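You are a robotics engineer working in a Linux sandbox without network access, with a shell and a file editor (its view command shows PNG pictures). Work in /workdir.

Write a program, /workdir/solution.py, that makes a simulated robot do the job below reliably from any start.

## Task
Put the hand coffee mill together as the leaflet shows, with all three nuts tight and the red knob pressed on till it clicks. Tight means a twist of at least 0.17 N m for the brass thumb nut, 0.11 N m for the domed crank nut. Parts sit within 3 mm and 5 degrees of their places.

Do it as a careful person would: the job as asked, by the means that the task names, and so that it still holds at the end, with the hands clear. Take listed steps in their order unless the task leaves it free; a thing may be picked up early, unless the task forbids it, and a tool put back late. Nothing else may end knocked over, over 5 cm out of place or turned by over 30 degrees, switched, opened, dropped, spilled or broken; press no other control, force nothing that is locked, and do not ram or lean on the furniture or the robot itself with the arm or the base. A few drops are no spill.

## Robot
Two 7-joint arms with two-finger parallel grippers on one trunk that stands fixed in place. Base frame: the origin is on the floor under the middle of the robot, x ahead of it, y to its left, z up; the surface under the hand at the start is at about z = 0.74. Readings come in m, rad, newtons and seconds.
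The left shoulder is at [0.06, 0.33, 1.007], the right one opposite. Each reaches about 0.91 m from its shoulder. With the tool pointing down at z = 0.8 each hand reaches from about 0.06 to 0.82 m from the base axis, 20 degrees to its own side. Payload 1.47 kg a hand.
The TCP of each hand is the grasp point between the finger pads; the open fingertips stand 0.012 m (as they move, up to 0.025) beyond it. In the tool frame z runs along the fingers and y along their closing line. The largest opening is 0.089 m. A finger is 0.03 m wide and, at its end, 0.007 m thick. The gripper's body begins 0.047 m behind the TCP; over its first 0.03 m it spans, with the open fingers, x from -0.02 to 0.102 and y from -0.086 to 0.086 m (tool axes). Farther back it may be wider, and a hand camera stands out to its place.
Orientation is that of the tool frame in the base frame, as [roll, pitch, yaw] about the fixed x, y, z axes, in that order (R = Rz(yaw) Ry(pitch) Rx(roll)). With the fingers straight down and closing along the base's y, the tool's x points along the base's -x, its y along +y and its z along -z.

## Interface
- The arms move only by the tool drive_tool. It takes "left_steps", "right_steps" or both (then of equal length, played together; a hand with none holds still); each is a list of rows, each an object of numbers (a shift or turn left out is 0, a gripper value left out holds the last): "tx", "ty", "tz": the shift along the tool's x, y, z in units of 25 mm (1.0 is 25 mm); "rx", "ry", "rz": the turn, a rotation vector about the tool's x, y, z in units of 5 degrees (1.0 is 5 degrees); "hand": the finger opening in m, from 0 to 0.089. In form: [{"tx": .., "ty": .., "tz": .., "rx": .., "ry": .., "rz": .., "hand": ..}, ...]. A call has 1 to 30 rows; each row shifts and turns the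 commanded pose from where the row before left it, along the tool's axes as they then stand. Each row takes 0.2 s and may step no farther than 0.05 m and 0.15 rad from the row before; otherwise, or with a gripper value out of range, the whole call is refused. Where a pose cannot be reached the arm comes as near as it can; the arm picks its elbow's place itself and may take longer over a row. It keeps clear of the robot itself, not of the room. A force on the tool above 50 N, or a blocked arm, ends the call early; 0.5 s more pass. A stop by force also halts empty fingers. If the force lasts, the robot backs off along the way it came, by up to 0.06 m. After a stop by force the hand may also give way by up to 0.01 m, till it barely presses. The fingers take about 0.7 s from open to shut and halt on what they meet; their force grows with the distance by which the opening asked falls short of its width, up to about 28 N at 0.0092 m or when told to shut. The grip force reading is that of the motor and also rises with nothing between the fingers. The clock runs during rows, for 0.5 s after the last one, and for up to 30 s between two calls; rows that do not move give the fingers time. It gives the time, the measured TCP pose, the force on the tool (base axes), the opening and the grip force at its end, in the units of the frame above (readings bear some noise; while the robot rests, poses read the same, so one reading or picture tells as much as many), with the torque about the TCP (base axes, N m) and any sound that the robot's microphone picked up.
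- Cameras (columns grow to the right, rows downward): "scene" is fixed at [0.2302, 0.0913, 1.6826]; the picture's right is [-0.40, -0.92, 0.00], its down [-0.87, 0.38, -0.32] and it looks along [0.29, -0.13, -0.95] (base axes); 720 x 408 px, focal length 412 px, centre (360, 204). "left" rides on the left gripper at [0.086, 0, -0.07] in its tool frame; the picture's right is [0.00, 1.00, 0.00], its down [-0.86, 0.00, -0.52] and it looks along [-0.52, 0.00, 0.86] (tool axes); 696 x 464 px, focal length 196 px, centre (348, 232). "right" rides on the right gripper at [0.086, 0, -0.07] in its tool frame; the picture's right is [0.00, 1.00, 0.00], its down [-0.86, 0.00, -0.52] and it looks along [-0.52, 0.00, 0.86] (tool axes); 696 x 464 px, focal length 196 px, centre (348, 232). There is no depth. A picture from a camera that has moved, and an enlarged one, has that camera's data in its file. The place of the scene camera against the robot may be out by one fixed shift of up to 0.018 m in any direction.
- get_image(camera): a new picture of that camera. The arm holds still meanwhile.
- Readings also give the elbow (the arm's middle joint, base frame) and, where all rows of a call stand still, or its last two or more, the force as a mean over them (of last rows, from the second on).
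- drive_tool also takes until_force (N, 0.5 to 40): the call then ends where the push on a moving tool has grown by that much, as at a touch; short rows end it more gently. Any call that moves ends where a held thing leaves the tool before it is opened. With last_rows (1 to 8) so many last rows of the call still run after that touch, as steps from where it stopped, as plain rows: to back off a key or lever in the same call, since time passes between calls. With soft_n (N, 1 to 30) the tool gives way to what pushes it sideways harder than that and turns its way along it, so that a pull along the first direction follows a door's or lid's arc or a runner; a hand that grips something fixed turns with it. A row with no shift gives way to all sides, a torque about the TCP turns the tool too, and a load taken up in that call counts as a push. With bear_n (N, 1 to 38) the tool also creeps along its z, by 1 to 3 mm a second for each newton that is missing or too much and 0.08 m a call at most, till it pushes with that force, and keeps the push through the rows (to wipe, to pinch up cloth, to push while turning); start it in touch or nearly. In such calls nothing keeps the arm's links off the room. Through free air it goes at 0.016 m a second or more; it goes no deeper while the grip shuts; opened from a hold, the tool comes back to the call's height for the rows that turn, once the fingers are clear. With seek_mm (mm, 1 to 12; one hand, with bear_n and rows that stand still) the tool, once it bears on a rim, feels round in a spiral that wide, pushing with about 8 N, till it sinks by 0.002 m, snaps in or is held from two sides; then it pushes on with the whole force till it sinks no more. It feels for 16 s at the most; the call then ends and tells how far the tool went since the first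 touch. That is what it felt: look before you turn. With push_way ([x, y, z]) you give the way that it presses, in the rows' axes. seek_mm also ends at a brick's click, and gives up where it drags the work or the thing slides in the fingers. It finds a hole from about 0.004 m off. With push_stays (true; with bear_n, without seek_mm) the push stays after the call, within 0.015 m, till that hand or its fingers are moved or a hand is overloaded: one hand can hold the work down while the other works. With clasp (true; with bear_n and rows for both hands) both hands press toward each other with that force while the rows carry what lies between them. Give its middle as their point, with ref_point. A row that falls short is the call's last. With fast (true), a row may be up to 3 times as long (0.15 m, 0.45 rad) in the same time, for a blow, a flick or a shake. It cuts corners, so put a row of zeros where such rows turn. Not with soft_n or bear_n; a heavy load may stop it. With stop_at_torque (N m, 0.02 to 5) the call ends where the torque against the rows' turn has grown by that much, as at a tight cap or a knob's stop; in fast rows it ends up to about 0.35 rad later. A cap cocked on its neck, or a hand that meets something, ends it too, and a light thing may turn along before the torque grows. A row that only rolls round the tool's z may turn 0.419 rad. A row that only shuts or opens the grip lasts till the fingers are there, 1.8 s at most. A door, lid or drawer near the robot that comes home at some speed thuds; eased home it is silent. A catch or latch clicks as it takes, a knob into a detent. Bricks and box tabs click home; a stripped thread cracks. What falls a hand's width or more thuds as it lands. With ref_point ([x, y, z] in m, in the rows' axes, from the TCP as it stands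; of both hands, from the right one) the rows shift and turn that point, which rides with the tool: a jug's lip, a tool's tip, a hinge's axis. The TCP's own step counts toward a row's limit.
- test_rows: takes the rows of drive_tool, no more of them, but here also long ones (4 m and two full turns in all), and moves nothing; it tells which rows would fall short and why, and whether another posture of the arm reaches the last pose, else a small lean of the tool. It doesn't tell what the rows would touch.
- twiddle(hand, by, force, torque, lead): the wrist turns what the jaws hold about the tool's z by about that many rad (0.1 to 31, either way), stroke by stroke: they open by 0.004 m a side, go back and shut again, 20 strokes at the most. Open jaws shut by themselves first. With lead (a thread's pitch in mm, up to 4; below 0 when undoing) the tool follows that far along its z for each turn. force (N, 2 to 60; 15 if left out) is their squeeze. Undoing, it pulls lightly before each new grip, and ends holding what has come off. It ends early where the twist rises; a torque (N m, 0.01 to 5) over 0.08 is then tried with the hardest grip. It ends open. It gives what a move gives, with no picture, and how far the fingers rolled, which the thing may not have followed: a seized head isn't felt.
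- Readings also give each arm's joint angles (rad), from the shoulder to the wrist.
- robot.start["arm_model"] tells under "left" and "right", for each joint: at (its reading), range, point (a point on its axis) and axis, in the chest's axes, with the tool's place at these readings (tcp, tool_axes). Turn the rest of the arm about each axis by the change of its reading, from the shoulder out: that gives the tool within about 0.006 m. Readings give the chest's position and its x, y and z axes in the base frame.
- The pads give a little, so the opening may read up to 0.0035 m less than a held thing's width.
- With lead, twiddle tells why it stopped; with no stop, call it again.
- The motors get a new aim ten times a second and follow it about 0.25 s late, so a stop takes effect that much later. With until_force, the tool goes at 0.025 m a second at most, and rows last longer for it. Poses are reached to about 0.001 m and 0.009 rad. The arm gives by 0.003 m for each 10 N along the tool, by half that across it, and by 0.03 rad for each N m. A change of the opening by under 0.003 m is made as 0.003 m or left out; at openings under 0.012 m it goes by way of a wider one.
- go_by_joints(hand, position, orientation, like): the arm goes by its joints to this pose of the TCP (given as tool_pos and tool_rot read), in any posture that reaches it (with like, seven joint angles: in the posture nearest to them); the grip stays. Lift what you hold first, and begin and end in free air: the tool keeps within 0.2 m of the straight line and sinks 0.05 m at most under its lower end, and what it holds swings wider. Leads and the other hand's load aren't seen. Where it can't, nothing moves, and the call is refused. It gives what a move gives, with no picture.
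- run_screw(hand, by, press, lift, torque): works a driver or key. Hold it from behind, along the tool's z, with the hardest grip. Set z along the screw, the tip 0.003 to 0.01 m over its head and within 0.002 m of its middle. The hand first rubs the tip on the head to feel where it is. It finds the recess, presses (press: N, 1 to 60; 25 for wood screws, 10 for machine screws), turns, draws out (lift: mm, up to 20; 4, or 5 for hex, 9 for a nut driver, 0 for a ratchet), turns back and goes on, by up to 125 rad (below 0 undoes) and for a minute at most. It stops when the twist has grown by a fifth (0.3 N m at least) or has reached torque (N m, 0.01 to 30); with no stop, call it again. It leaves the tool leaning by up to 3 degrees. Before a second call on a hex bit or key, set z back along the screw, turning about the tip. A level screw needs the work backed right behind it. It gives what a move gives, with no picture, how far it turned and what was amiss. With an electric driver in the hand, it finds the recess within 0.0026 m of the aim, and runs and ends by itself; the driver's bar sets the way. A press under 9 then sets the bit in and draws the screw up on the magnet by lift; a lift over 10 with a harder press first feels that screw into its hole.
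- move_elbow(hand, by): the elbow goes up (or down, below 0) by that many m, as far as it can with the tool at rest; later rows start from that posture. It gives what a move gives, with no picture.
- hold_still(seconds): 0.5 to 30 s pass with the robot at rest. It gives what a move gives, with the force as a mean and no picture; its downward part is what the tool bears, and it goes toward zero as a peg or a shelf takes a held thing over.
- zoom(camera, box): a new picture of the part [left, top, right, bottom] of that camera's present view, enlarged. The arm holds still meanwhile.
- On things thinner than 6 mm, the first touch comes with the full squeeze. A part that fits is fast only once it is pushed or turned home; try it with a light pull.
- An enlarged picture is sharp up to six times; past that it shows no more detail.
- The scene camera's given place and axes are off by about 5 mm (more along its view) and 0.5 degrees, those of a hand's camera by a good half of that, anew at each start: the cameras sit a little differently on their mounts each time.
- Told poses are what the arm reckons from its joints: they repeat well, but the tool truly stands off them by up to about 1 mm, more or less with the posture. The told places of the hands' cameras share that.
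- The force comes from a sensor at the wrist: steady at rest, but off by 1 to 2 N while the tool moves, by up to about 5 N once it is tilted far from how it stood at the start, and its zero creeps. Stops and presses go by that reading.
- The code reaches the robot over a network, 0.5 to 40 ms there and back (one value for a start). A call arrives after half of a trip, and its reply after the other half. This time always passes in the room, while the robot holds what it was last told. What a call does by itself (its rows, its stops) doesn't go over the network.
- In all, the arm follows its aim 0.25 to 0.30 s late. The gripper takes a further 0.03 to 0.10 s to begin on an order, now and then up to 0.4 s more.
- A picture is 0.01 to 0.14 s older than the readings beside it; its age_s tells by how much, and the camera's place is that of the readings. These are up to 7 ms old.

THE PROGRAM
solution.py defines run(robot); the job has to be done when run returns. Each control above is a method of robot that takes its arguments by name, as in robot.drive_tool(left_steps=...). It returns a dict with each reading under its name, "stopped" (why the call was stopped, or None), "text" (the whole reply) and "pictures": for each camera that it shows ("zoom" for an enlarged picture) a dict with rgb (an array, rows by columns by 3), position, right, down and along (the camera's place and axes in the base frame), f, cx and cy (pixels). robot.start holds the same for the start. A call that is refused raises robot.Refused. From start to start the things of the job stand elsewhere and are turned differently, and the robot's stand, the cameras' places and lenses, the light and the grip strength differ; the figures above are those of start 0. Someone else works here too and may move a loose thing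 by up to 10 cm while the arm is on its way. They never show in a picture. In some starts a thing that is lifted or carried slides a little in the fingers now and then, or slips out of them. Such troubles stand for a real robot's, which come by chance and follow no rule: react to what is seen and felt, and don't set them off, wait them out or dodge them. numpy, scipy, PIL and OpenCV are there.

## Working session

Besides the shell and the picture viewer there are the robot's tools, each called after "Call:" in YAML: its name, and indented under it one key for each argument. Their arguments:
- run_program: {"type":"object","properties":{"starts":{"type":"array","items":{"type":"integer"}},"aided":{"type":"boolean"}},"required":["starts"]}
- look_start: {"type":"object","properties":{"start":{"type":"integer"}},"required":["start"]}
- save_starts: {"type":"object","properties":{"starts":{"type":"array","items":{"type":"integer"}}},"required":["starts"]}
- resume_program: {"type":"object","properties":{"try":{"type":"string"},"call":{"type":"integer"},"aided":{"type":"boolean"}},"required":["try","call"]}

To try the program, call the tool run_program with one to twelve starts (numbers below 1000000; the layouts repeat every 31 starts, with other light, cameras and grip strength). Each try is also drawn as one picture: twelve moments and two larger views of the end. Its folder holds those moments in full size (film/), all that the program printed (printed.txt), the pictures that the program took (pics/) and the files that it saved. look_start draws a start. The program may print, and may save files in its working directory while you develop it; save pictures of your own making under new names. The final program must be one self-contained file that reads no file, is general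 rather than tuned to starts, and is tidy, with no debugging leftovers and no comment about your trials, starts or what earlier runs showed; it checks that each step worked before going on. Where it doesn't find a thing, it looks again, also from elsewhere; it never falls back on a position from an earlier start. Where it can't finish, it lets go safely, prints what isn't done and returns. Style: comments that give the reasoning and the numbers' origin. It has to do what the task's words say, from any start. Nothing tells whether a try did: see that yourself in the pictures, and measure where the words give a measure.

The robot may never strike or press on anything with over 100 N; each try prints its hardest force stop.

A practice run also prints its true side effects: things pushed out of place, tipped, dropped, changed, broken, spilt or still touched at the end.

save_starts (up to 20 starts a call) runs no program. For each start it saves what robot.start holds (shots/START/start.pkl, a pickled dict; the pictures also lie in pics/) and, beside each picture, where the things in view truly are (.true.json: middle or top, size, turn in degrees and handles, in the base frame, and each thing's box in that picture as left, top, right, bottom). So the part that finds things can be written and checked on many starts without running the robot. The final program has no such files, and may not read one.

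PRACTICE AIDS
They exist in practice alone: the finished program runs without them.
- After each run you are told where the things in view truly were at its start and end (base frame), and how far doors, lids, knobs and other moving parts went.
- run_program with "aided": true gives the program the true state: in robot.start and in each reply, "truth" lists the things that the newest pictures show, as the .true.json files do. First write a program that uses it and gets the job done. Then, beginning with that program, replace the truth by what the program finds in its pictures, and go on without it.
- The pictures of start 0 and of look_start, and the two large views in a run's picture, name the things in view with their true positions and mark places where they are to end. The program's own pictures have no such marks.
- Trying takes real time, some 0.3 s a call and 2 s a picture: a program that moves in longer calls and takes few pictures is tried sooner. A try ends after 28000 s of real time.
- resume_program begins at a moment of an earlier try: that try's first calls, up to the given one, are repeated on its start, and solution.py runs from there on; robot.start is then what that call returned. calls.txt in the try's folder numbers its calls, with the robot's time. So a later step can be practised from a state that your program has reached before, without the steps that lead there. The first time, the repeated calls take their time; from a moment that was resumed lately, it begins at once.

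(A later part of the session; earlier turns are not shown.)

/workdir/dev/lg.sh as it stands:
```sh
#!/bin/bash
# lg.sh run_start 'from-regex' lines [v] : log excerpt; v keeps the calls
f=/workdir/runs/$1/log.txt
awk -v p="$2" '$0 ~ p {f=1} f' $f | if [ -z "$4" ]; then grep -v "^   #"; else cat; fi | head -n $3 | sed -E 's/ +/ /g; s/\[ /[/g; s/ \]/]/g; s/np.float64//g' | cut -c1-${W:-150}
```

```bash
cd /workdir; cat dev/p7_bench.py
```

```text
# ---------------------------------------------------------------- keeping track of the bench

SMALL_PARTS = [drawer, ring, hopper, thumb_nut, thumb_nut, bush, cover, collar, crank, domed_nut, knob]
WIDE = [174, 40, 522, 302]         # the part of a hand's picture that looks down and is not hidden by the hand
ALL_ROUND = deg(np.arange(0, 360, 45))
DRAWER_WAY = Solid((-195, -58, 10), (-HALF_BOX, 58, 60))      # room for drawer and fingers before the slot


class Bench(Hands):
    """Finds the mill and the parts, and fetches parts from among the others."""

    def part(self, kind, number=0):
        return [part for part in self.parts if part.kind is kind][number]

    def vantage(self, eye, arm=None, facing=0):
        """Brings a camera to `eye`, looking straight down, with the hand on the side away from `facing`.

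        Gives its arm, or None if none gets there.
        """
        bearings = deg([0, -15, 15, -30, 30, -50, 50])
        poses = [Pose(eye - R @ CAMERA.p, R) for R in (attitude(facing + b, deg(30)) for b in bearings)]
        try:
            arm, pose, q = self.best(poses, WIDE_OPEN, 0 * UP, arms=arm and [arm], extra=np.abs(bearings))
        except Trouble:
            return None
        self.travel(arm, pose, q)
        return arm

    def calibrate(self, arm):
        """Finds how the arm's camera sits, first by its own fingers and then by parallax on the mill."""
        best = 0
        for x, y in ((430, 60), (400, -20), (460, 140)):      # other places give other backgrounds
            self.travel(arm, Pose([x, y * arm.sign, 1000], attitude(0, deg(35))))
            views = []
            for width in (16, WIDE_OPEN):
                arm.grip(width)
                views.append(arm.picture([203, 230, 493, 423]))
            camera, support = camera_from_fingers(views)
            log("camera", arm.side, camera.p, spin_of(CAMERA.R.T @ camera.R) * 1000, "sup %.2f" % support)  # DEV
            if support > best:
                arm.camera, best = camera, support
            if best > 0.55:
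                break
        if self.mill is None:
            self.find_mill(arm)
        lid = np.mgrid[-55:56:6, -55:56:6, LID:LID + 1].reshape(3, -1).T
        tools, sights, tints = [], [], []
        for x, y, z in ((-90, -70, 300), (-50, 40, 165), (0, -40, 165), (0, 70, 300)):
            if self.vantage(self.mill.outward([x, y * arm.sign, LID + z]), arm):
                view = arm.look(self.mill.outward(LID * UP), 70)
                pose, support = fit([view], BOX, self.mill, [5, 5, 5, 0, 0, 0.03], search=9, pivot=LID * UP, first=2.5)
                log("parallax", pose.p, "sup %.2f" % support); show("par", view, (BOX, pose))  # DEV
                if support > SURE:
                    tools.append(view.tool)
                    sights.append(view.eye.inward(pose.outward(LID * UP)))
                    tints.append(view.tint(pose.outward(lid[np.hypot(lid[:, 0], lid[:, 1]) > 28])))
        if len(sights) < 3:
            self.mill = None
            raise Trouble("the mill was not seen well enough")
        arm.camera, error = camera_from_parallax(arm.camera, tools, sights)
        arm.wood = tints[0]
        log("camera", arm.camera.p, spin_of(CAMERA.R.T @ arm.camera.R) * 1000, "error %.2f" % error)  # DEV
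        place = np.mean([(tool @ arm.camera).outward(sight) for tool, sight in zip(tools, sights)], 0)
        self.mill = Pose([*place[:2], BENCH], self.mill.R)

    def stack(self):
        """The shape of the mill as far as it is put together, without what is hidden or free to turn."""
        fitted = [part for part in self.parts if part.seat]
        left_out = (ring, crank, knob) if any(part.kind is hopper for part in fitted) else ()
        return BOX + [Moved(piece, part.seat) for part in fitted if part.kind not in left_out for piece in part.kind.shape]

    def move_mill(self, pose):
        self.mill = pose
        for part in self.parts:
            if part.seat:
                part.pose = pose @ part.seat

    def settle(self, part, seat):
        """Notes that the part is fitted."""
        part.seat, part.pose, part.lost = seat, self.mill @ seat, False

    def fit_mill(self, view, pose):
        """The mill's pose near this one, and its support. Its round parts tell the place, but not the yaw."""
        shape = self.stack()
        slid = slide_search(view, shape, [pose], np.eye(3)[:2], 7)[0][1]
        return max((fit([view], shape, start, [3, 3, 0, 0, 0, 0.02], search=2)
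                    for start in (slid, turn_search(view, shape, slid, deg(8)))), key=lambda result: result[1])

    def find_mill(self, arm):
        """Looks for the mill from high above, across the bench."""
        kind = Kind("mill", self.stack(), WOOD, MILL_HULL, tilts=(0,))
        for x, y in ((560, -35), (560, -200), (560, 130), (400, -35), (680, -35)):
            if self.vantage([x, y, BENCH + 410], arm):
                view = arm.picture(WIDE)
                show("wide", view)  # DEV
                # The drawer's slot faces the robot, and the box looks alike from all four sides.
                for _, (match, pose) in zip(range(3), Chart(view).matches(kind, kind.stances[0], deg(35))):
                    close = arm.look(pose.outward(LID * UP), 80)
                    pose, support = self.fit_mill(close, pose)
                    log("mill?", pose.p, round(np.degrees(pose.yaw), 1), "match %.2f sup %.2f" % (match, support)); show("mill", close, (kind.shape, pose))  # DEV
                    if support > SURE + 0.05:
                        self.room = self.room or pose
                        return self.move_mill(pose)
        raise Trouble("the mill is not to be seen")

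    def locate(self, view):
        """Measures the mill anew, as it slides a little whenever it is worked on."""
        pose, support = self.fit_mill(view, self.mill)
        log("mill", pose.p, pose.p - self.mill.p, round(np.degrees(pose.yaw), 1), "sup %.2f" % support); show("mill", view, (self.stack(), pose))  # DEV
        if support < SURE:
            raise Trouble("the mill is not where it was")
        self.move_mill(pose)

    def over_mill(self, point):
        return np.abs(self.mill.inward(point)[:2]).max() < HALF_BOX + 20

    def vacancy(self, *but):
        """A test of whether a point is within this job's part of the bench, and not inside a known thing."""
        solids = self.things(*but)

        def vacant(point):
            x, y, _ = self.room.inward(point)
            return -480 < x < 260 and abs(y) < 440 and min(solid.distance(point) for solid in solids) > 5
        return vacant

    def survey(self):
        """Calibrates each arm and lets it look over its side of the bench."""
        self.busy, self.parts, sightings = self.busy or self.arms[0], [], []
        kinds = SMALL_PARTS + [rest]
        for arm in self.arms[::-1]:
            self.calibrate(arm)
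            for x, y in ((-30, 220), (-290, 130)):
                if self.vantage(self.mill.outward([x, y * arm.sign, 340]), arm):
                    chart = Chart(arm.picture(WIDE))
                    show("survey", chart.view)  # DEV
                    vacant = self.vacancy()
                    for kind in dict.fromkeys(kinds):
                        sightings += chart.sightings(kind, kind.stances[0], lambda p: vacant(np.r_[p[:2], BENCH + 5]))
        self.parts = [Part(kind, pose or self.mill, lost=not pose) for kind, pose in zip(kinds, assign(sightings, kinds))]
        # The spindle shows little from above; it stands in its rest, whose base is 12 mm thick.
        stand = self.parts[-1]
        self.parts.append(Part(spindle, stand.pose + 12 * UP, stand.lost))
        self.search_all()

    def inspect(self, part, point):
        """Looks at what lies round `point` from above and from two sides, and takes it for the part if that fits."""
        kind, views = part.kind, []
        near = [solid for other in self.loose() if np.linalg.norm(other.middle - point) < 130 for solid in other.solids()]
        near += [Moved(piece, self.mill) for piece in self.stack() if np.linalg.norm((self.mill.p - point)[:2]) < 170]
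        # The sides away from the mill come first. The hand turns toward the point, or a finger would hide it.
        sides = sorted(deg([0, 55, -55, 100, -100]), key=lambda facing: heading(facing) @ (point - self.mill.p))
        for offset, facing in [(0, 0)] + [(150, facing) for facing in sides]:
            eye = point - offset * heading(facing) + (200 + kind.radius) * UP
            arm = self.vantage(eye, facing=facing / 2) or self.vantage(eye + 80 * UP, facing=facing / 2)
            if arm:
                views.append(arm.look(point, kind.radius + 30))
                views[-1].screens = near
            if len(views) == 3:
                break
        if len(views) < 2:
            return False
        pose, support = identify(views, kind, point, part.pose)
        middle, colour = pose.outward(kind.middle), max(likeness(view, kind, pose) for view in views)
        log("inspect", kind.name, middle, "tilt %.0f sup %.2f colour %.2f" % (np.degrees(pose.tilt), support, colour)); [show("insp", view, (kind.shape, pose)) for view in views]  # DEV
        taken = any(np.linalg.norm(other.middle - middle) < 8 for other in self.parts if other.kind.tint == kind.tint and not other.lost)
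        if support > SURE + 0.1 and colour > 0.3 and not taken:
            part.pose, part.lost = pose, False
        return not part.lost

    def scan(self, part, place):
        """Scores and middles, best first, of what looks like the part in a wide picture above `place`."""
        kind, eye = part.kind, np.array([min(place[0], self.room.p[0] + 40), place[1], BENCH + 330])
        arm = self.vantage(eye) or self.vantage(eye + [-40, 0, 70])
        if arm is None:
            return []
        arm.grip(WIDE_OPEN)
        view, found = arm.picture(WIDE), []
        show("search", view)  # DEV
        bench, mill = Chart(view), Chart(view, self.mill.p)
        vacant = self.vacancy(*[self.part(rest)] * (kind is spindle))
        for stance in kind.stances:
            if not 0.1 < abs(stance.R[2, 2]) < 0.995:              # stances in between look enough like these
                found += bench.sightings(kind, stance, lambda p: vacant(p + 8 * UP))
                for height in (LID, 140, 170) if np.linalg.norm((eye - self.mill.p)[:2]) < 200 else ():
                    found += mill.sightings(kind, stance + height * UP, lambda p: self.over_mill(p) and vacant(p + 8 * UP))
        if kind is spindle:
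            found += [(score, kind, pose + 12 * UP) for score, _, pose in bench.sightings(rest, rest.stances[0], vacant)]
        return sorted(((score, pose.outward(kind.middle)) for score, _, pose in found), key=lambda entry: -entry[0])

    def leads(self, part):
        """Points where a lost part may be: round where it was last, then all over the bench, the faint ones last."""
        last, faint = part.middle, []
        if self.over_mill(last):
            yield last
        places = [self.room.outward([x, y, 0]) for x in (-300, -130, 40) for y in (-230, 0, 230)]
        for place in [last] + sorted(places, key=lambda place: np.linalg.norm(place - last)):
            found = self.scan(part, place)[:8]
            log("search", part.kind.name, *["%.2f %s" % (s, p.round()) for s, p in found[:4]])  # DEV
            yield from (point for k, (score, point) in enumerate(found[:4]) if score > (0.48 if k or faint else 0.3))
            if place is last:
                yield np.r_[last[:2], BENCH + part.kind.middle[2]]
            faint += found
        yield from (point for _, point in sorted(faint, key=lambda entry: -entry[0])[:16])

    def search(self, part):
        tried = []
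        for point in self.leads(part):
            if all(np.linalg.norm(point - other) > 12 for other in tried):
                tried.append(point)
                if self.inspect(part, point):
                    if part.kind is spindle and abs(part.pose.p[2] - BENCH - 12) < 6 and not part.lying:
                        self.part(rest).pose, self.part(rest).lost = part.pose - 12 * UP, False
                    return
        raise Trouble(f"the {part.kind.name} is not to be seen")

    def search_all(self):
        for part in self.parts:
            if part.lost and part.kind is not rest:
                self.search(part)

    def spots(self, part, yaws=ALL_ROUND, tilt=None):
        """Poses on clear places of the bench, with the part at one of these yaws and as it lies now, or at `tilt`."""
        kind, R = part.kind, yawed(-part.pose.yaw) @ part.pose.R
        if tilt is not None:
            R = spin(unit(np.cross(UP, R[:, 2])) * (tilt - part.pose.tilt)) @ R
        stance = kind.resting(R)
        grid = self.room.outward(np.mgrid[-380:-119:15, -240:241:15, 12:13].reshape(3, -1).T)
        room = np.min([solid.distance(grid) for solid in self.things(part) + [DRAWER_WAY.at(self.mill)]], 0)
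        room -= np.linalg.norm(stance.outward(kind.skin)[:, :2], axis=1).max()
        worth, poses = np.minimum(room, 55) - 0.03 * np.linalg.norm(grid - [450, 0, BENCH], axis=1), []
        for _ in range(3):
            k = worth.argmax()
            if room[k] > 12:
                poses += [Pose([*grid[k, :2], 0], yawed(yaw)) @ stance for yaw in yaws]
            worth[np.linalg.norm(grid - grid[k], axis=1) < 80] = -np.inf
        return poses

    def set_down(self, arm, goals):
        goal, q = self.choose(arm, goals, HOVER * UP)
        tool = goal @ arm.held.inverse()
        self.travel(arm, tool + HOVER * UP, q)
        arm.move(tool + 10 * UP, step=5, until_force=5)
        if not arm.stopped:
            arm.move(tool - 15 * UP, step=2, until_force=3)
        part = arm.load
        self.release(arm, HOVER * UP)
        part.pose = goal
        part.lost = goal.tilt > 0.1        # it may tip or roll

    def set_aside(self, part, yaws=ALL_ROUND):
        """Moves the part to a clear place, if the fingers can get at it."""
        goals = self.spots(part, yaws)
        plan = goals and self.plan(part, goals, HOVER * UP, part.kind.grasps)
        if plan:
            self.set_down(self.pick(part, *plan), goals)
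        return bool(plan)

    def drag(self, part):
        """Draws a part that the fingers cannot get round toward the open, under their shut tips."""
        kind, solids = part.kind, self.things(part)
        skin = part.pose.outward(kind.skin) + 3 * UP
        room = lambda shift: min(solid.distance(skin + shift).min() for solid in solids)
        ways = [50 * heading(a) for a in deg(np.arange(0, 360, 22.5))]
        worth = lambda way: 5 * min(room(k * way) for k in (0.2, 0.5)) + room(way) + 0.2 * way @ unit([450, 0, BENCH] - part.middle)
        way = max(ways, key=worth)
        # They press over its middle, or else where a grasp has its place. In a hollow part they sink in and hook it.
        poses = []
        for point in [part.middle] + [part.pose.outward(grasp.pivot) for grasp in kind.grasps]:
            above = point + np.arange(80, -20, -1.0)[:, None] * UP
            top = above[np.any([solid.holds(above) for solid in part.solids()], 0).argmax()]
            poses += [fingertip(top, bearing, lean) for lean in deg([20, 35, 50]) for bearing in deg(np.arange(0, 360, 30))]
        arm, pose, q = self.best(poses, 0, HOVER * UP + way, part, extra=np.arange(len(poses)) // 36 * 3)
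        log("drag", kind.name, way, pose.p)  # DEV
        self.travel(arm, pose + HOVER * UP + way, q)
        arm.grip(0)
        part.lost = True
        arm.move(pose + 12 * UP, step=5, until_force=4)
        arm.move(arm.aim - 40 * UP, step=2, until_force=2)
        arm.drive([arm.aim + k * way for k in np.linspace(0, 1, 20)], bear_n=4, push_way=(-UP @ arm.aim.R).tolist())
        arm.move(arm.aim + HOVER * UP, step=10)
        part.pose = part.pose + way

    def topple(self, part):
        """Tips a flat part that stands on edge onto its underside, by a push at its top. Tells whether there was room."""
        skin, way = part.pose.outward(part.kind.skin), unit(-part.pose.R[:, 2] * [1, 1, 0])
        top, depth = skin[skin[:, 2] > skin[:, 2].max() - 1].mean(0), part.kind.top * (part.kind is drawer) / 2
        start = top - (24 + depth) * way - 5 * UP
        turns = [attitude(np.arctan2(way[1], way[0]) + turn, lean) for turn in deg([0, 90, 180, 270]) for lean in deg([0, 20])]
        try:
            arm, pose, q = self.best([Pose(start - tip_reach(0) * R[:, 2], R) for R in turns], 0, HOVER * UP)
        except Trouble:
            return False
        self.travel(arm, pose + HOVER * UP, q)
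        arm.grip(0)
        part.lost = True
        arm.move(pose, step=5, until_force=4)
        arm.move(arm.aim + (20 + (top[2] - BENCH) / 2) * way, step=3, until_force=4)
        arm.move(arm.aim + HOVER * UP - 5 * way, step=10)
        return True

    def stand_up(self, part):
        """Brings a fallen part upright, or nearer to that. Tells whether there was a way.

        Over the bench one hand can lean by about 90 degrees. For more, the part goes to the other hand;
        one that is too small for two hands is first laid on its side.
        """
        kind, pose = part.kind, part.pose
        if kind in (cover, collar) and pose.tilt > 1.3 or kind.folds == 1 and abs(pose.R[2, 1]) > 0.9:
            return self.topple(part)
        for tilt in (0, deg(15), None, deg(30), deg(90), deg(105)):        # let go at a small tilt, it drops onto its base
            if tilt is None:
                for grasp in kind.grasps[::-1]:
                    plan = self.plan(part, [pose], HOVER * UP, [grasp])
                    if plan and self.counter_holds(kind, grasp, plan[2]):
                        self.set_down(self.hand_over(self.pick(part, *plan)), self.spots(part, tilt=0))
                        return True
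            elif 0.3 < pose.tilt - tilt < 1.7:
                # On its side it may drop the last bit, so that the fingers need no room under it.
                goals = [goal + 10 * (tilt > 1) * UP for goal in self.spots(part, tilt=tilt)]
                plan = goals and self.plan(part, goals, HOVER * UP, kind.grasps)
                if plan:
                    self.set_down(self.pick(part, *plan), goals)
                    part.lost = True
                    return True
        return False

    def loose(self):
        return [part for part in self.parts if part.kind is not rest and not part.seat and not part.lost]

    def fetch(self, part, goals, way):
        """Picks the part up so that it can go to one of the goals, and gives the arm that has it.

        If no hold serves, the part is first stood up, or moved and turned. If it is hemmed in, a loose
        neighbour is moved, or it is dragged away from a fixed one. Only the knob's seat leaves room for a level hand.
        """
        kind = part.kind
        for _ in range(8):
            self.search_all()
            plan = (kind is knob or not part.lying) and self.plan(part, goals, way, kind.grasps[:1])
            if plan:
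                return self.pick(part, *plan)
            if part.lying and part.pose.tilt > 2 * (kind is knob) and self.stand_up(part):
                continue
            if self.set_aside(part, ALL_ROUND if kind.folds > 2 or part.lying else goals[0].yaw + deg([0, -45, 45])):
                continue
            near = sorted((other for other in self.loose() if other is not part),
                          key=lambda other: np.linalg.norm(other.middle - part.middle))
            if not (self.plan(part, [part.pose], HOVER * UP, kind.grasps, *near) and any(map(self.set_aside, near[:3]))):
                self.drag(part)
        raise Trouble(f"the fingers cannot get at the {kind.name}")
```

```bash
cd /workdir; cat dev/p8_job.py
```

```text
# ---------------------------------------------------------------- the job

CRANK_YAW = deg(-90)               # the leaflet shows the crank toward the right
PIN = np.array([CRANK_LENGTH, 0, 10])      # where the knob sits on the crank


class Job(Bench):
    """The steps of the leaflet. Each may be called again after a trouble, and then goes on where it was."""

    def enter_drawer(self):
        """Leads the drawer into its slot by its front."""
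        part, out = self.part(drawer), -self.mill.R[:, 0]
        x, y, z = self.mill.inward(part.pose.outward([TRAY, 0, 0]))
        if x > -HALF_BOX and abs(y) < 6 and abs(z - PLATE) < 6 and not part.lying:      # it was let go in the slot
            return
        for other in self.loose():
            if other is not part and DRAWER_WAY.at(self.mill).distance(other.pose.outward(other.kind.skin)).min() < 0:
                self.set_aside(other)
        # The fingers stay 24 mm clear of the box; 74 mm further out the tray's end is clear of it too.
        # The slot leaves 1.5 mm in height, and the touch on the plate tips the tray's end up a little.
        seat = Pose([-HALF_BOX - 24, 0, PLATE + 1.5], spin([0, 0.012, 0]))
        arm = self.fetch(part, [self.mill @ seat], 74 * out + 5 * UP)
        self.travel(arm, self.mill @ seat @ arm.held.inverse() + 74 * out + 90 * UP)
        self.gauge(arm)
        self.locate(arm.look(self.mill.outward([-60, 0, 90]), 95))
        before = self.mill @ seat @ arm.held.inverse() + 74 * out
        arm.move(before + 70 * UP)
        arm.move(before + 8 * UP, step=5, until_force=4)
        arm.move(before - 12 * UP, step=1.2, until_force=2)       # the plate tells the height
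        rise = arm.tool.p[2] - before.p[2] + 0.5
        log("plate", rise, arm.force - arm.idle_force)  # DEV
        if not arm.stopped or abs(rise) > 8:
            raise Trouble("the drawer did not come down on the plate")
        arm.drive([before + rise * UP, before + rise * UP - 3 * out])
        self.insert(arm, self.mill @ seat + rise * UP, 74 * out, slack=32)
        arm.move(arm.aim - 4 * UP, step=1, until_force=2)
        self.release(arm, 45 * out)

    def push_drawer(self):
        """Pushes the drawer's front, 8 mm thick, against the box, with the fingers astride its knob."""
        part, out, R = self.part(drawer), -self.mill.R[:, 0], attitude(self.mill.yaw, deg(30))
        corner = R @ [15.5, 0, tip_reach(34) + 1]                 # the fingers' foremost edge
        home = Pose(self.mill.outward([-HALF_BOX - 8, 0, PLATE + 22]) - corner, R)
        gap = -HALF_BOX - self.mill.inward(part.pose.p)[0]
        arm, start, q = self.best([home + (gap + 32) * out], 34, HOVER * UP, part)
        if np.linalg.norm(arm.aim.p - start.p) > 50 or np.abs(arm.aim.R - R).max() > 0.5:
            self.travel(arm, start + HOVER * UP, q)
        arm.grip(34)
        arm.move(start, step=5, until_force=4)
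        for force in (2.5, 4.5):
            arm.move(home - 6 * out, step=2, until_force=force)
            front = arm.tool.p + corner
            if (arm.tool.p - home.p) @ out < 1:
                break
        arm.move(arm.aim + 20 * out)
        arm.move(arm.aim + 90 * UP)
        self.locate(arm.look(self.mill.outward([-20, 0, 70]), 85))
        gap = -HALF_BOX - 8 - self.mill.inward(front)[0]
        log("drawer", self.mill.inward(front))  # DEV
        if gap > 1.5:
            part.pose = self.mill @ Pose([-HALF_BOX - gap, 0, PLATE])
            raise Trouble("the drawer is not home")
        self.settle(part, Pose([-HALF_BOX, 0, PLATE]))

    def sits(self, part, seat):
        """Whether the part is known to be on this seat; one that slips may drop right onto it."""
        gap, folds = (self.mill @ seat).inverse() @ part.pose, part.kind.folds
        if not part.lost and np.linalg.norm(gap.p) < 2.8 and gap.tilt < deg(5) and abs(wrap(gap.yaw, 2 * np.pi / folds)) < deg(8):
            self.settle(part, self.mill.inverse() @ part.pose if folds == 1 else seat)
        return bool(part.seat)

    def put(self, part, seat, depth):
        """Lowers a part onto its seat (in the mill's frame); it meets the mill `depth` above that."""
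        if part.seat or self.sits(part, seat):
            return
        kind, rise = part.kind, depth + 9
        arm = self.fetch(part, kind.alike(self.mill @ seat), rise * UP)
        goal, q = self.choose(arm, kind.alike(self.mill @ seat), rise * UP)
        seat, tool = self.mill.inverse() @ goal, goal @ arm.held.inverse()
        # From a little way back, the camera sees both part and seat, so its errors cancel.
        back = grip_frame(tool, goal)[:, 0] * -(arm.grasp.width / 2 + 25)
        self.travel(arm, tool + (rise + 8) * UP - back, q)
        self.gauge(arm)
        view = arm.look((arm.tool @ arm.held).p + back / 2, 55)
        view.screens = [solid.at(arm.tool @ arm.held) for solid in kind.hull]
        self.locate(view)
        goal = self.mill @ seat
        arm.move(goal @ arm.held.inverse() + rise * UP)
        try:
            arm.move(goal @ arm.held.inverse() + (depth + 3) * UP, step=4, until_force=5)
            self.insert(arm, goal, rise * UP, slack=min(depth / 3, 4.5))       # it may have slid in the fingers
        finally:
            if part.lost:                  # it slipped right above its seat, so the search begins there
                part.pose = goal
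        self.release(arm, (rise + 10) * UP)
        view = arm.look(goal.outward(kind.middle), kind.radius + 20)
        # The crank may turn with the spindle, and droops on it.
        pose, support = fit([view], kind.shape, turn_search(view, kind.shape, goal, 0.3) if kind is crank else goal,
                            [2, 2, 2, 0, 0.04 * (kind is crank), 0.02], frame=goal.R)
        log("after", kind.name, pose.p - goal.p, "sup %.2f" % support); show("after", view, (kind.shape, pose))  # DEV
        if support < SURE:
            part.pose, part.lost = goal, True
            raise Trouble(f"the {kind.name} is not on its seat")
        self.settle(part, seat)

    def screw(self, part, low, torque, rub):
        """Turns a nut down until its underside is at `low` (mill's frame) and it bears the torque.

        Beside the hopper the wrist can turn only part of a circle. So between gripped strokes, which
        feel for the torque, the open fingers spin the nut: each in turn rubs along its side,
        with the hand shifted by `rub`.
        """
        kind, seat, seen = part.kind, self.mill.outward(low) + 2 * UP, [part.pose]
        opening = kind.grasps[0].opening
        arm, hold, bearings, q = self.stroke(part, seat)
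        at = lambda bearing: Pose(seat, yawed(bearing)) @ hold

        def centre():
            """Follows the nut, as the mill creeps under the strokes."""
            view = arm.look(seen[-1].outward(kind.middle), 25)
            pose, support = fit([view], kind.shape, seen[-1], [2, 2, 2, 0, 0, 0], search=6)
            log("nut", self.mill.inward(pose.p), "sup %.2f" % support); show("nut", view, (kind.shape, pose))  # DEV
            if support > SURE:
                seen.append(pose)
                seat[:2] = pose.p[:2]

        self.travel(arm, at(bearings[0]) + 25 * UP, q)
        arm.grip(opening)
        centre()
        arm.move(at(bearings[0]), step=4, until_force=5)
        ahead, aside = heading(bearings[0]), heading(bearings[0] + np.pi / 2)
        cycle = [(3, 1), (-5, 1), (-13, 1), (-13, 0), (-13, -1), (-5, -1), (3, -1), (11, -1), (11, 0), (11, 1)]
        # The arm follows a good row late, so even a short stroke is cut into ten rows or more.
        bearings, stops = np.linspace(bearings[0], bearings[-1], max(len(bearings), 10)), []
        for _ in range(30):
            arm.drive([at(bearing) for bearing in bearings], hand=0, stop_at_torque=torque)
            stops.append("torque grew" in (arm.stopped or ""))
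            reached = np.argmin([np.linalg.norm(at(bearing).R - arm.aim.R) for bearing in bearings])
            arm.grip(30)
            arm.drive([at(bearing) for bearing in bearings[reached::-1]])
            centre()
            if sum(stops[-4:]) == 3:       # a single stop may come from a knock
                break
            if not any(stops[-2:]):
                arm.drive([at(bearings[0]) + 11 * ahead + rub * k * aside for k in (0, 1)])
                arm.drive([at(bearings[0]) + a * ahead + rub * k * aside for a, k in cycle * 3])
                arm.drive([at(bearings[0]) + a * ahead for a in (11, 0)])
        arm.grip(opening)
        arm.move(arm.aim + 40 * UP, step=10)
        # A camera overhead tells a height to about 3 mm; a nut that jams at once stays 6 to 9 mm up.
        if sum(stops[-4:]) < 3 or min(pose.p[2] for pose in seen) > BENCH + low[2] + 4.5:
            raise Trouble(f"the {kind.name} does not get tight")
        self.settle(part, Pose(low))
        self.move_mill(self.mill + (seat - part.pose.p) * [1, 1, 0])

    def fit_thumb_nut(self, number):
        # The nut rests on the stud's thread 6 mm above the hopper's ear.
        part, low = self.part(thumb_nut, number), STUDS[number] + (LID + EAR - 1) * UP
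        self.put(part, Pose(low + 6 * UP), 7)
        self.screw(part, low, 0.24, 4.5)          # 0.17 N m and a margin for the sensor

    def overlook(self, height):
        """Brings a camera above the spindle, as little above `height` as it can."""
        for extra in (0, 50, 100):
            arm = self.vantage(self.mill.outward((height + extra) * UP))
            if arm:
                return arm
        raise Trouble("no camera gets above the spindle")

    def hexagon_yaw(self):
        """How the spindle's hexagon is turned against the mill, as seen from straight above."""
        arm, top = self.overlook(SPINDLE_TIP + 125), self.mill.outward(HEXAGON_TOP * UP)
        view, corners = arm.look(top, 15), [6 * heading(k * np.pi / 3) for k in range(7)]
        poses = [Pose(top, yawed(yaw)) for yaw in deg(np.arange(0, 60, 3))]
        scores, poses = zip(*slide_search(view, [Lines(*zip(corners, corners[1:]))], poses, np.eye(3)[:2], 4)[:-1])
        # The match has a broad peak, so its mean is taken.
        yaw = np.angle(np.exp([6j * pose.yaw for pose in poses]) @ np.square(scores - np.min(scores))) / 6
        log("hexagon", np.degrees(yaw), poses[0].p - top, np.array(scores)[::3]); show("hex", view, ([Lines(*zip(corners, corners[1:]))], Pose(poses[0].p, yawed(yaw))))  # DEV
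        return yaw - self.mill.yaw

    def fit_crank(self):
        # It goes on a little short of its place; turning the domed nut takes it on to there.
        yaw = CRANK_YAW + deg(8) + (self.hexagon_yaw() - CRANK_YAW - deg(8)) % deg(60)
        self.put(self.part(crank), Pose([0, 0, CRANK_SEAT], yawed(yaw)), 25)

    def crank_yaw(self):
        """Measures the mill and which way its crank points."""
        arm, part = self.overlook(380), self.part(crank)
        view = arm.look(self.mill.outward(150 * UP), 105)
        self.locate(view)
        shape = CRANK_ARM
        if self.part(knob).seat:
            shape = shape + [Moved(piece, Pose(PIN)) for piece in KNOB]
        poses = [self.mill @ Pose([0, 0, CRANK_SEAT], yawed(yaw)) for yaw in deg(np.arange(0, 360, 2))]
        pose, support = fit([view], shape, slide_search(view, shape, poses, np.eye(3)[:2], 2)[0][1], [1, 1, 0, 0, 0, 0.03])
        log("crank at", np.degrees(pose.yaw - self.mill.yaw), self.mill.inward(pose.p), "sup %.2f" % support); show("crank", view, (shape, pose))  # DEV
        if support < SURE:
            raise Trouble("the crank is not to be seen")
        self.settle(part, self.mill.inverse() @ pose)
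        if self.part(knob).seat:
            self.settle(self.part(knob), part.seat @ Pose(PIN))
        return part.seat.yaw

    def block_crank(self):
        """Sets the shut fingers of one hand where the crank's end is to stop, so that the spindle cannot turn."""
        place = self.mill @ Pose([0, 0, CRANK_SEAT], yawed(CRANK_YAW))
        point, way = place.outward([CRANK_LENGTH, -9.55, 3.5]), -70 * place.R[:, 1]
        poses = [Pose(point - 26 * R[:, 2], R) for R in
                 (attitude(self.mill.yaw + deg(bearing), deg(lean)) for lean in (80, 70) for bearing in (10, 0, 20))]
        arm, pose, q = self.best(poses, 0, way, self.part(crank), arms=self.arms[1:], extra=0.5 * np.arange(6))
        self.travel(arm, pose + way, q)
        arm.grip(0)
        arm.move(pose, step=4, until_force=4)
        self.helper, self.busy = arm, None

    def relieve_helper(self):
        if self.busy:
            self.park(self.busy)
        arm, self.busy, self.helper = self.helper, self.helper, None
        arm.move(arm.aim - 70 * arm.aim.R[:, 2] * [1, 1, 0], step=10)

    def fit_domed_nut(self):
        part, low = self.part(domed_nut), (CRANK_SEAT + 10.5) * UP
        self.put(part, Pose(low + 9 * UP), 6)
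        self.block_crank()
        self.screw(part, low, 0.18, 7)            # 0.11 N m and a margin; the spindle has play
        self.settle(self.part(crank), Pose([0, 0, CRANK_SEAT], yawed(CRANK_YAW)))
        self.relieve_helper()

    def place_knob(self):
        """Sets the knob on the crank's pin, where it rests about 3 mm above its seat."""
        part, lever = self.part(knob), self.part(crank)
        self.crank_yaw()
        if not part.lost and np.linalg.norm(part.pose.p - lever.pose.outward(PIN)) < 6:      # it slipped onto the pin
            return self.settle(part, lever.seat @ Pose(PIN))
        goals = knob.alike(lever.pose @ Pose(PIN))
        arm = self.fetch(part, goals, 35 * UP)
        goal, q = self.choose(arm, goals, 35 * UP)
        self.travel(arm, goal @ arm.held.inverse() + 35 * UP, q)
        self.gauge(arm)
        view = arm.look(goal.p + 35 * UP, 45)
        view.screens = [solid.at(arm.tool @ arm.held) for solid in knob.hull]
        pose, support = fit([view], CRANK_ARM, lever.pose, [2, 2, 0, 0, 0, 0], search=3)
        log("pin", pose.p - lever.pose.p, "sup %.2f" % support); show("pin", view, (CRANK_ARM, pose))  # DEV
        if support > SURE:                 # the fingers may hide the pin; then the look from above serves
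            goal = goal + (pose.p - lever.pose.p)
        arm.move(goal @ arm.held.inverse() + 30 * UP)
        try:
            arm.move(goal @ arm.held.inverse() + 20 * UP, step=4, until_force=4)
            self.insert(arm, goal, 35 * UP, slack=5)
        finally:
            if part.lost:
                part.pose = goal
        self.release(arm, 50 * UP)
        self.settle(part, self.mill.inverse() @ goal)

    def press_knob(self):
        """The knob slides in the grip before it clicks, so the shut fingers press on its top."""
        part = self.part(knob)
        if not part.seat:
            self.place_knob()
        top = part.pose.outward(knob.top * UP)
        poses = [fingertip(top, bearing, deg(25)) for bearing in deg(np.arange(-60, 61, 15))]     # a leaning hand reaches farther
        arm, tool, q = self.best(poses, 0, 40 * UP, part)
        self.travel(arm, tool + 40 * UP, q)
        arm.grip(WIDE_OPEN)
        view = arm.look(part.middle, 30)
        pose, support = fit([view], KNOB, Pose(part.pose.p + 3 * UP), [3, 3, 1, 0.03, 0.03, 0], search=6)
        log("knob", pose.p - part.pose.p, "sup %.2f colour %.2f" % (support, likeness(view, knob, pose))); show("knob", view, (KNOB, pose))  # DEV
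        if support < SURE or likeness(view, knob, pose) < 0.1:
            part.seat, part.lost = None, True
            raise Trouble("the knob is not on its pin")
        tool = tool + (pose.outward(knob.top * UP) - top) * [1, 1, 0]
        arm.grip(0)
        arm.move(tool + 40 * UP)
        arm.move(tool + 8 * UP, step=5, until_force=4)
        arm.move(tool - 8 * UP, step=2, until_force=3)
        for force in (8, 12, 15, 18, 21, 24, 27, 30):             # no harder than it takes, as the mill could tip
            arm.drive([arm.aim] * 8, bear_n=force, push_way=(-UP @ arm.aim.R).tolist())
            clicked = "heard: snap" in arm.text
            if clicked:
                break
        arm.move(arm.aim + 40 * UP, step=4)
        if not clicked:
            raise Trouble("the knob did not click")

    def set_crank(self):
        """Turns the crank by its knob to where the leaflet shows it."""
        part, grasp = self.part(knob), knob.grasps[0]
        for _ in range(4):
            turn = wrap(CRANK_YAW - self.crank_yaw())
            if abs(turn) < deg(2):
                return
            holds = [pose @ grasp.hold(0, deg(30)) + 10 * UP for pose in knob.alike(part.pose)]
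            arm, tool, q = self.best(holds, grasp.opening, 40 * UP, part)
            self.travel(arm, tool + 40 * UP, q)
            arm.grip(grasp.opening)
            arm.move(tool, step=4, until_force=4)
            arm.grip(0)
            arm.move(tool.turned(np.clip(turn, -0.3, 0.3) * UP, self.mill.p), step=2, until_force=4)
            arm.grip(grasp.opening)
            arm.move(arm.aim + 40 * UP, step=10)
        raise Trouble("the crank does not stay at its place")

    def clear_hands(self):
        """Lifts the working hand off the work, takes the helping hand away and puts down what is held."""
        arm = self.busy
        if arm:
            if not arm.load and 4 < arm.width < 80:
                arm.grip(arm.width + 6)
            if arm.tool.p[2] < BENCH + 270:
                arm.move(arm.aim + HOVER * UP, step=5, until_force=10)
        if self.helper:
            self.relieve_helper()
        for arm in (arm for arm in self.arms if arm.load):
            # The place that it came from suits this hold in any case, but the spindle would have to find its rest.
            self.set_down(arm, self.spots(arm.load) + [arm.load.pose] * (arm.load.kind is not spindle))

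    def recover(self):
        """After a trouble, finds the mill and all lost parts anew."""
        self.clear_hands()
        if self.parts:
            self.find_mill(self.busy or self.arms[1])
            self.search_all()

    def steps(self):
        put = lambda kind, z, depth, yaw=0: lambda: self.put(self.part(kind), Pose([0, 0, z], yawed(yaw)), depth)
        return [("find the mill and its parts", self.survey),
                ("lead the drawer into its slot", self.enter_drawer),
                ("push the drawer home", self.push_drawer),
                ("put the ring burr in", put(ring, LID - POCKET_DEPTH, 13)),
                ("stand the spindle in", put(spindle, SPINDLE_FOOT, 41)),
                ("put the hopper on", put(hopper, LID, 99, deg(-45))),
                ("tighten the first thumb nut", lambda: self.fit_thumb_nut(0)),
                ("tighten the second thumb nut", lambda: self.fit_thumb_nut(1)),
                ("put the bush on", put(bush, 126, 58)),
                ("put the cover on", put(cover, 135, 49)),
                ("put the collar on", put(collar, 149, 35)),
                ("put the crank on", self.fit_crank),
                ("tighten the domed nut", self.fit_domed_nut),
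                ("press the knob on", self.press_knob),
                ("turn the crank to its place", self.set_crank)]


def run(robot):
    job = Job(robot)
    job, first = begin(robot)  # DEV
    steps = job.steps()
    steps = steps[first:]  # DEV
    troubles = 0
    while steps and troubles < 7:
        name, step = steps[0]
        try:
            if troubles:
                job.recover()
            save(job, len(job.steps()) - len(steps))  # DEV
            step()
            steps, troubles = steps[1:], 0
        except Exception as trouble:       # whatever went wrong, the way on is to look anew
            print(f"{name}: {trouble}")
            log("TROUBLE", name, trouble, "" if isinstance(trouble, Trouble) else "CRASH " + __import__("traceback").format_exc())  # DEV
            troubles += 1
    try:
        if steps:
            job.clear_hands()
        if job.busy:
            job.park(job.busy)
    except Exception as trouble:
        print(f"clearing the hands: {trouble}")
    print("not done: " + "; ".join(name for name, _ in steps) if steps else "the mill is put together")
```

```bash
cd /workdir; W=220 dev/lg.sh 049_start104 '== step 1|== 1' 60; grep -n "==" runs/049_start104/log.txt | head -30
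```

```text
1:== find the mill and its parts call 0 clock 0 real 0 cpu 1
61:== lead the drawer into its slot call 39 clock 65.7 real 139 cpu 34
73:== lead the drawer into its slot call 48 clock 86.2 real 161 cpu 36
105:== lead the drawer into its slot call 72 clock 130.0 real 234 cpu 43
115:== lead the drawer into its slot call 80 clock 146.4 real 257 cpu 45
149:== push the drawer home call 102 clock 185.3 real 324 cpu 50
160:== put the ring burr in call 109 clock 198.7 real 341 cpu 50
202:== stand the spindle in call 135 clock 238.3 real 418 cpu 57
232:== put the hopper on call 156 clock 269.4 real 474 cpu 62
264:== tighten the first thumb nut call 178 clock 307.6 real 553 cpu 68
390:== tighten the second thumb nut call 274 clock 480.2 real 930 cpu 83
520:== put the bush on call 375 clock 653.4 real 1262 cpu 96
553:== put the cover on call 397 clock 692.0 real 1338 cpu 105
580:== put the collar on call 416 clock 723.8 real 1395 cpu 112
607:== put the crank on call 435 clock 760.4 real 1485 cpu 121
638:== tighten the domed nut call 457 clock 800.5 real 1594 cpu 135
827:== press the knob on call 587 clock 1049.8 real 2579 cpu 158
886:== turn the crank to its place call 625 clock 1121.3 real 2784 cpu 176
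```

```bash
cd /workdir; cat dev/x9.py; cat dev/dbg.py dev/truth.py; cat dev/lg.sh
```

```text
names = {v: k for k, v in NAMES.items()}
def truth_of(spy, name, near):
    ts = [t for t in spy.last.get('truth') or [] if t['name'] == name]
    return min(ts, key=lambda t: np.linalg.norm(np.array(t['centre']) * 1000 - near), default=None)
def tightness(job, part):
    seat = part.pose.p + 2 * UP
    arm, hold, bearings, q = job.stroke(part, seat); at = lambda b: Pose(seat, yawed(b)) @ hold
    job.travel(arm, at(bearings[0]) + 25 * UP, q); arm.grip(34); arm.move(at(bearings[0]), step=4, until_force=5)
    arm.drive([arm.aim] * 3); m0, f0 = arm.moment, arm.force
    arm.grip(0)
    for k in range(14):
        arm.drive([at(bearings[0] - deg(1.2) * k)] + [at(bearings[0] - deg(1.2) * k)] * 3)
        tz = (arm.moment - m0 + np.cross((arm.tool.p - seat) / 1000, arm.force - f0))[2]
        t, b = truth_of(job.robot, names[part.kind], seat), truth_of(job.robot, 'coffee mill box', seat)
        log('TIGHT', part.kind.name, k, 'hand %.1f torque %.3f' % (np.degrees(wrap((arm.tool @ hold.inverse()).yaw - bearings[0])), tz), 'nut', t and t['yaw'], 'box', b and b['yaw'])
        if tz > 0.33: break
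    arm.grip(34); arm.move(arm.aim + 40 * UP, step=10)
SEATS = {drawer: (Pose([-87, 0, 13]), np.array([-74, 0, 5.]))}
for k, x, y, z, w, d in [(ring,0,0,73,0,13),(spindle,0,0,56,0,41),(hopper,0,0,85,-45,99),(thumb_nut,-49.4,49.4,96.5,0,7),(bush,0,0,126,0,58),(cover,0,0,135,0,49),(collar,0,0,149,0,35),(crank,0,0,159.5,-50,25),(domed_nut,0,0,179,0,6),(knob,0,-80,169.5,0,26)]:
    SEATS[k] = (Pose([x, y, z], yawed(deg(w))), (d + 9) * UP)
def throw(job, arm, mode, rng):
    part = arm.load; kind = part.kind
    for _ in range(12):
        while True:
            at = np.array([rng.uniform(-200, 30), rng.uniform(-150, 150), 0])
            if 85 < np.linalg.norm(at) < (130 if mode == 'near' else 230): break
        R = {'flip': spin([np.pi, 0, 0]), 'roll': spin([rng.choice([-1, 1]) * np.pi / 2, 0, 0]), 'tip': spin([0, rng.choice([-1, 1]) * np.pi / 2, 0])}.get(mode, spin(rng.normal(0, 0.35, 3)))
        for z in ((30, 50, 80, 110, 140, 170) if mode != 'fly' else (rng.uniform(120, 200),)):
            tools = [Pose(job.mill.outward(at + z * UP), yawed(y) @ R) @ Pose(-kind.middle) @ arm.held.inverse() for y in deg(np.arange(0, 360, 20))]
            if min(x.distance((tools[0] @ arm.held).p) for x in job.things(part)) < 0: continue
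            cost, q = rate(arm, tools, arm.grasp.opening + 6, job.solids(arm, part) + [Solid((0, -900, 0), (1200, 900, BENCH))], 0 * UP, 8)
            for k in np.argsort(cost)[:3]:
                skin = (tools[k] @ arm.held).outward(kind.skin)
                if np.isfinite(cost[k]) and skin[:, 2].min() > BENCH + 8 and min(x.distance(skin).min() for x in job.things(part)) > 6:
                    try: job.travel(arm, tools[k], q[k])
                    except Trouble:
                        if not arm.load: return
                        continue
                    arm.load = None; part.pose, part.lost = arm.tool @ arm.held, True
                    arm.grip(arm.grasp.opening + 6)
                    if abs(arm.tool.R[2, 1]) > 0.5: arm.drive([arm.aim - 40 * arm.aim.R[:, 2]] ); arm.grip(WIDE_OPEN); arm.move(arm.aim.turned(0.7 * unit(np.cross(UP, arm.aim.R[:, 2])), arm.aim.p) + 60 * UP)
                    arm.read(job.robot.hold_still(seconds=2)); return
    job.set_down(arm, job.spots(part))
def drops(robot):
    spy = Spy(robot); job = Job(spy); job.survey(); save(job, 1)
    rng = np.random.default_rng(int(abs(robot.start['left_tool_pos'][0]) * 1e6 + abs(job.mill.p[0]) * 100) % 100000)
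    cases = CASES(rng)
    for kind, mode in cases:
        if spy.clock > LIMIT: break
        part = job.part(kind); seat, way = SEATS[kind]
        if part.lost: continue
        try:
            plan = job.plan(part, [part.pose], HOVER * UP, kind.grasps[:1])
            if not plan: continue
            throw(job, job.pick(part, *plan), mode, rng)
        except Trouble as e: log('TROUBLE throwing', e)
        n0 = spy.n; log('CASE', kind.name, mode, 'from', job.mill.inward(part.middle).round())
        for troubles in range(4):
            try:
                job.recover(); save(job, 1)
                if not troubles: log('LIES', kind.name, job.mill.inward(part.middle).round(), 'tilt %.0f' % np.degrees(part.pose.tilt))
                arm = job.fetch(part, kind.alike(job.mill @ seat), way)
                job.set_down(arm, job.spots(part, tilt=0) if kind is not knob else job.spots(part))
                log('DONE', kind.name, mode, 'calls', spy.n - n0); break
            except Exception as e:
                log('TROUBLE', e, '' if isinstance(e, Trouble) else 'CRASH ' + __import__('traceback').format_exc())
                if 'not to be seen' in str(e): break
        else: log('FAILED', kind.name, mode)
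        if part.lost: job.parts.remove(part); cases[:] = [c if c[0] is not kind else (knob, 'fly') for c in cases]
normal = run
def run(robot):
    d = pickle.load(open('/workdir/runs/048_start104/state_0.pkl', 'rb'))['start']
    if np.allclose(d['left_tool_pos'], robot.start['left_tool_pos'], atol=1e-3) and np.allclose(d['right_tool_pos'], robot.start['right_tool_pos'], atol=1e-3):
        screw = Job.screw
        def tested(job, part, *a): screw(job, part, *a); tightness(job, part)
        Job.screw = tested
        return normal(robot)
    drops(robot)


# ---------------------------------------------------------------- development only
import pickle, time, os
np.set_printoptions(suppress=True, precision=2, linewidth=170)
_LOG = None
_N = [0]
def log(*a):
    global _LOG
    if _LOG is None: _LOG = open('log.txt', 'w')
    print(*a, file=_LOG, flush=True)
def overlay(view, items, gain=1.4):
    im = cv2.convertScaleAbs(view.rgb[..., ::-1], alpha=gain)
    for k, (shape, pose) in enumerate(items):
        for u in view.project(edges_in(view, shape, pose)[0]):
            cv2.circle(im, (int(u[0] * 16), int(u[1] * 16)), 14, ((0, 255, 0), (255, 0, 255), (255, 255, 0))[k % 3], -1, cv2.LINE_AA, 4)
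    return im
def show(tag, view, *items):
    _N[0] += 1
    os.makedirs('ov', exist_ok=True)
    cv2.imwrite(f'ov/{_N[0]:03d}_{tag}.jpg', overlay(view, items), [1, 90])
    d = {k: v for k, v in view.__dict__.items() if k not in ('log', 'tool', 'eye', 'screens')}; d['screens_'] = [(x.half, x.pose.p, x.pose.R, x.rounded) for x in view.screens if isinstance(x, Solid)]
    pickle.dump((d, (view.tool.p, view.tool.R), (view.eye.p, view.eye.R), [(p.p, p.R) for s, p in items]), open(f'ov/{_N[0]:03d}_{tag}.pkl', 'wb'))
def load_view(f):
    d, tool, eye, poses = pickle.load(open(f, 'rb'))
    v = View.__new__(View); v.__dict__.update(d); v.tool = Pose(*tool); v.eye = Pose(*eye); v.screens = [Solid(-h, h, r, Pose(p, R)) for h, p, R, r in d.get('screens_', [])]
    v.log = cv2.GaussianBlur(np.log(v.rgb.astype(np.float32) + 12), (0, 0), 0.9)
    return v, [Pose(*p) for p in poses]
class Spy:
    """counts calls and logs the replies"""
    def __init__(s, robot, n=0): s.r = robot; s.start = s.start0 = robot.start; s.Refused = robot.Refused; s.n = n; s.t0 = time.time(); s.clock = 0; s.seen = []
    def __getattr__(s, name):
        f = getattr(s.r, name)
        def call(**kw):
            r = f(**kw); s.n += 1; s.last = r
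            side = kw.get('hand') or ('left' if 'left_steps' in kw else 'right')
            if 'clock' in r and name not in ('zoom', 'get_image', 'test_rows'):
                s.clock = r['clock']
                extra = [l for l in r['text'].split('\n') if not l.startswith(('left_', 'right_', 'clock', 'chest', 'left joints', 'right joints'))]
                opts = {k: (v if isinstance(v, bool) else np.round(v, 2).tolist()) for k, v in kw.items() if not k.endswith('steps') and k not in ('position', 'orientation', 'like', 'hand')}
                rows = kw.get(side + '_steps', [])
                log(f"   #{s.n} t{r['clock']} {side[0]} {name[:5]} {len(rows)} {opts or ''} p{np.array(r[side + '_tool_pos']) * 1000} F{r[side + '_contact_force']} M{r[side + '_moment']} w{r[side + '_width'] * 1000:.1f}", *[e[:int(os.environ.get('W', 400))].replace('the force on the tool changed by as much as was asked; the commanded pose now lies on the row\'s line, as far along as the tool got', 'TOUCH') for e in extra])
            for t in r.get('truth') or []:
                if t['name'] in NAMES or t['name'] == 'coffee mill box':
                    c = np.array(t['centre']) * 1000; old = [o for o in s.seen if o[0] == t['name']]
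                    o = min(old, key=lambda o: np.linalg.norm(o[1] - c), default=None)
                    if o is None or np.linalg.norm(o[1] - c) > 1.8 or (t['name'] in ('crank arm', 'coffee mill box') and abs(o[2] - t['yaw']) > 1.5):
                        if o is not None and (np.linalg.norm(o[1] - c) < 20 or t['name'] != 'brass thumb nut'): s.seen = [x for x in s.seen if x is not o]
                        s.seen.append((t['name'], c, t['yaw'])); log('   T', t['name'], c, t['yaw'], np.array(t.get('size', [0])) * 1000)
            return r
        return call


NAMES = {'grounds drawer': drawer, 'ring burr': ring, 'burr spindle': spindle, 'bean hopper': hopper, 'white bearing bush': bush, 'wooden hopper cover': cover,
         'brass spacer collar': collar, 'crank arm': crank, 'brass thumb nut': thumb_nut, 'domed crank nut': domed_nut, 'red crank knob': knob}
KINDS = {k.name: k for k in NAMES.values()}
def true_part(t):
    k = NAMES[t['name']]; c = np.array(t['centre']) * 1000; yaw = deg(t['yaw'])
    if k is drawer: yaw += np.pi / 2; return Part(k, Pose([*(c - 32.5 * heading(yaw))[:2], BENCH], yawed(yaw)))
    if k is crank: return Part(k, Pose([*(c - 38.55 * heading(yaw))[:2], BENCH], yawed(yaw)))
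    if k is hopper: yaw += np.pi / 4
    if k is knob: return Part(k, Pose(c + 19 * heading(yaw), yawed(yaw) @ spin([0, -np.pi / 2, 0])))
    return Part(k, Pose([c[0], c[1], BENCH + 12 * (k is spindle)], yawed(yaw)))
def from_truth(job, things):
    job.parts = [true_part(t) for t in things if t['name'] in NAMES]
    b = [t for t in things if t['name'] == 'coffee mill box'][0]
    job.mill = Pose([b['centre'][0] * 1000 + 10, b['centre'][1] * 1000, BENCH])
KINDS[rest.name] = rest
def save(job, step):
    P = lambda p: p and (p.p, p.R)
    ix = lambda a: a and job.arms.index(a)
    d = dict(n=job.robot.n, step=step, start={k: v for k, v in job.robot.start0.items() if k != 'pictures'}, mill=P(job.mill), room=P(job.room),
             parts=[(p.kind.name, P(p.pose), P(p.seat), p.lost) for p in job.parts], busy=ix(job.busy), helper=ix(job.helper),
             arms=[(P(a.camera), a.load and job.parts.index(a.load), P(a.held), P(a.aim), a.wood) for a in job.arms])
    pickle.dump(d, open(f'state_{job.robot.n}.pkl', 'wb')); log('==', job.steps()[step][0], 'call', job.robot.n, 'clock', job.robot.clock, 'real %.0f cpu %.0f' % (time.time() - job.robot.t0, time.process_time()))
    if LAST is not None and step > LAST: raise SystemExit
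def restore(cls, robot, f, now=None):
    d = pickle.load(open(f, 'rb')); P = lambda p: p and Pose(*p)
    spy = Spy(robot, d['n']); now = robot.start; spy.start = spy.start0 = d['start']
    job = cls(spy); job.mill = P(d['mill']); job.room = P(d['room'])
    for name, pose, fitted, lost in d['parts']:
        job.parts.append(Part(KINDS[name], P(pose), lost)); job.parts[-1].seat = P(fitted)
    job.helper = None if d.get('helper') is None else job.arms[d['helper']]
    job.busy = None if d['busy'] is None else job.arms[d['busy']]
    for a, (cam, load, held, aim, wood) in zip(job.arms, d['arms']):
        a.camera = P(cam); a.load = None if load is None else job.parts[load]; a.held = P(held); a.read(now); a.aim = P(aim); a.wood = wood
    return job, d['step']
RESUME = LAST = None
def begin(robot):
    if RESUME:
        import glob
        # several states may be given: the one whose arms stand as the robot's do is taken
        here = np.r_[robot.start['left_tool_pos'], robot.start['right_tool_pos']] * 1000
        fs = [f for r in RESUME.split() for f in glob.glob('/workdir/runs/' + r)]
        f = min(fs, key=lambda f: np.abs(np.concatenate([a[3][0] for a in pickle.load(open(f, 'rb'))['arms']]) - here).sum())
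        return restore(Job, robot, f)
    return Job(Spy(robot)), 0
#!/bin/bash
# lg.sh run_start 'from-regex' lines [v] : log excerpt; v keeps the calls
f=/workdir/runs/$1/log.txt
awk -v p="$2" '$0 ~ p {f=1} f' $f | if [ -z "$4" ]; then grep -v "^   #"; else cat; fi | head -n $3 | sed -E 's/ +/ /g; s/\[ /[/g; s/ \]/]/g; s/np.float64//g' | cut -c1-${W:-150}
```

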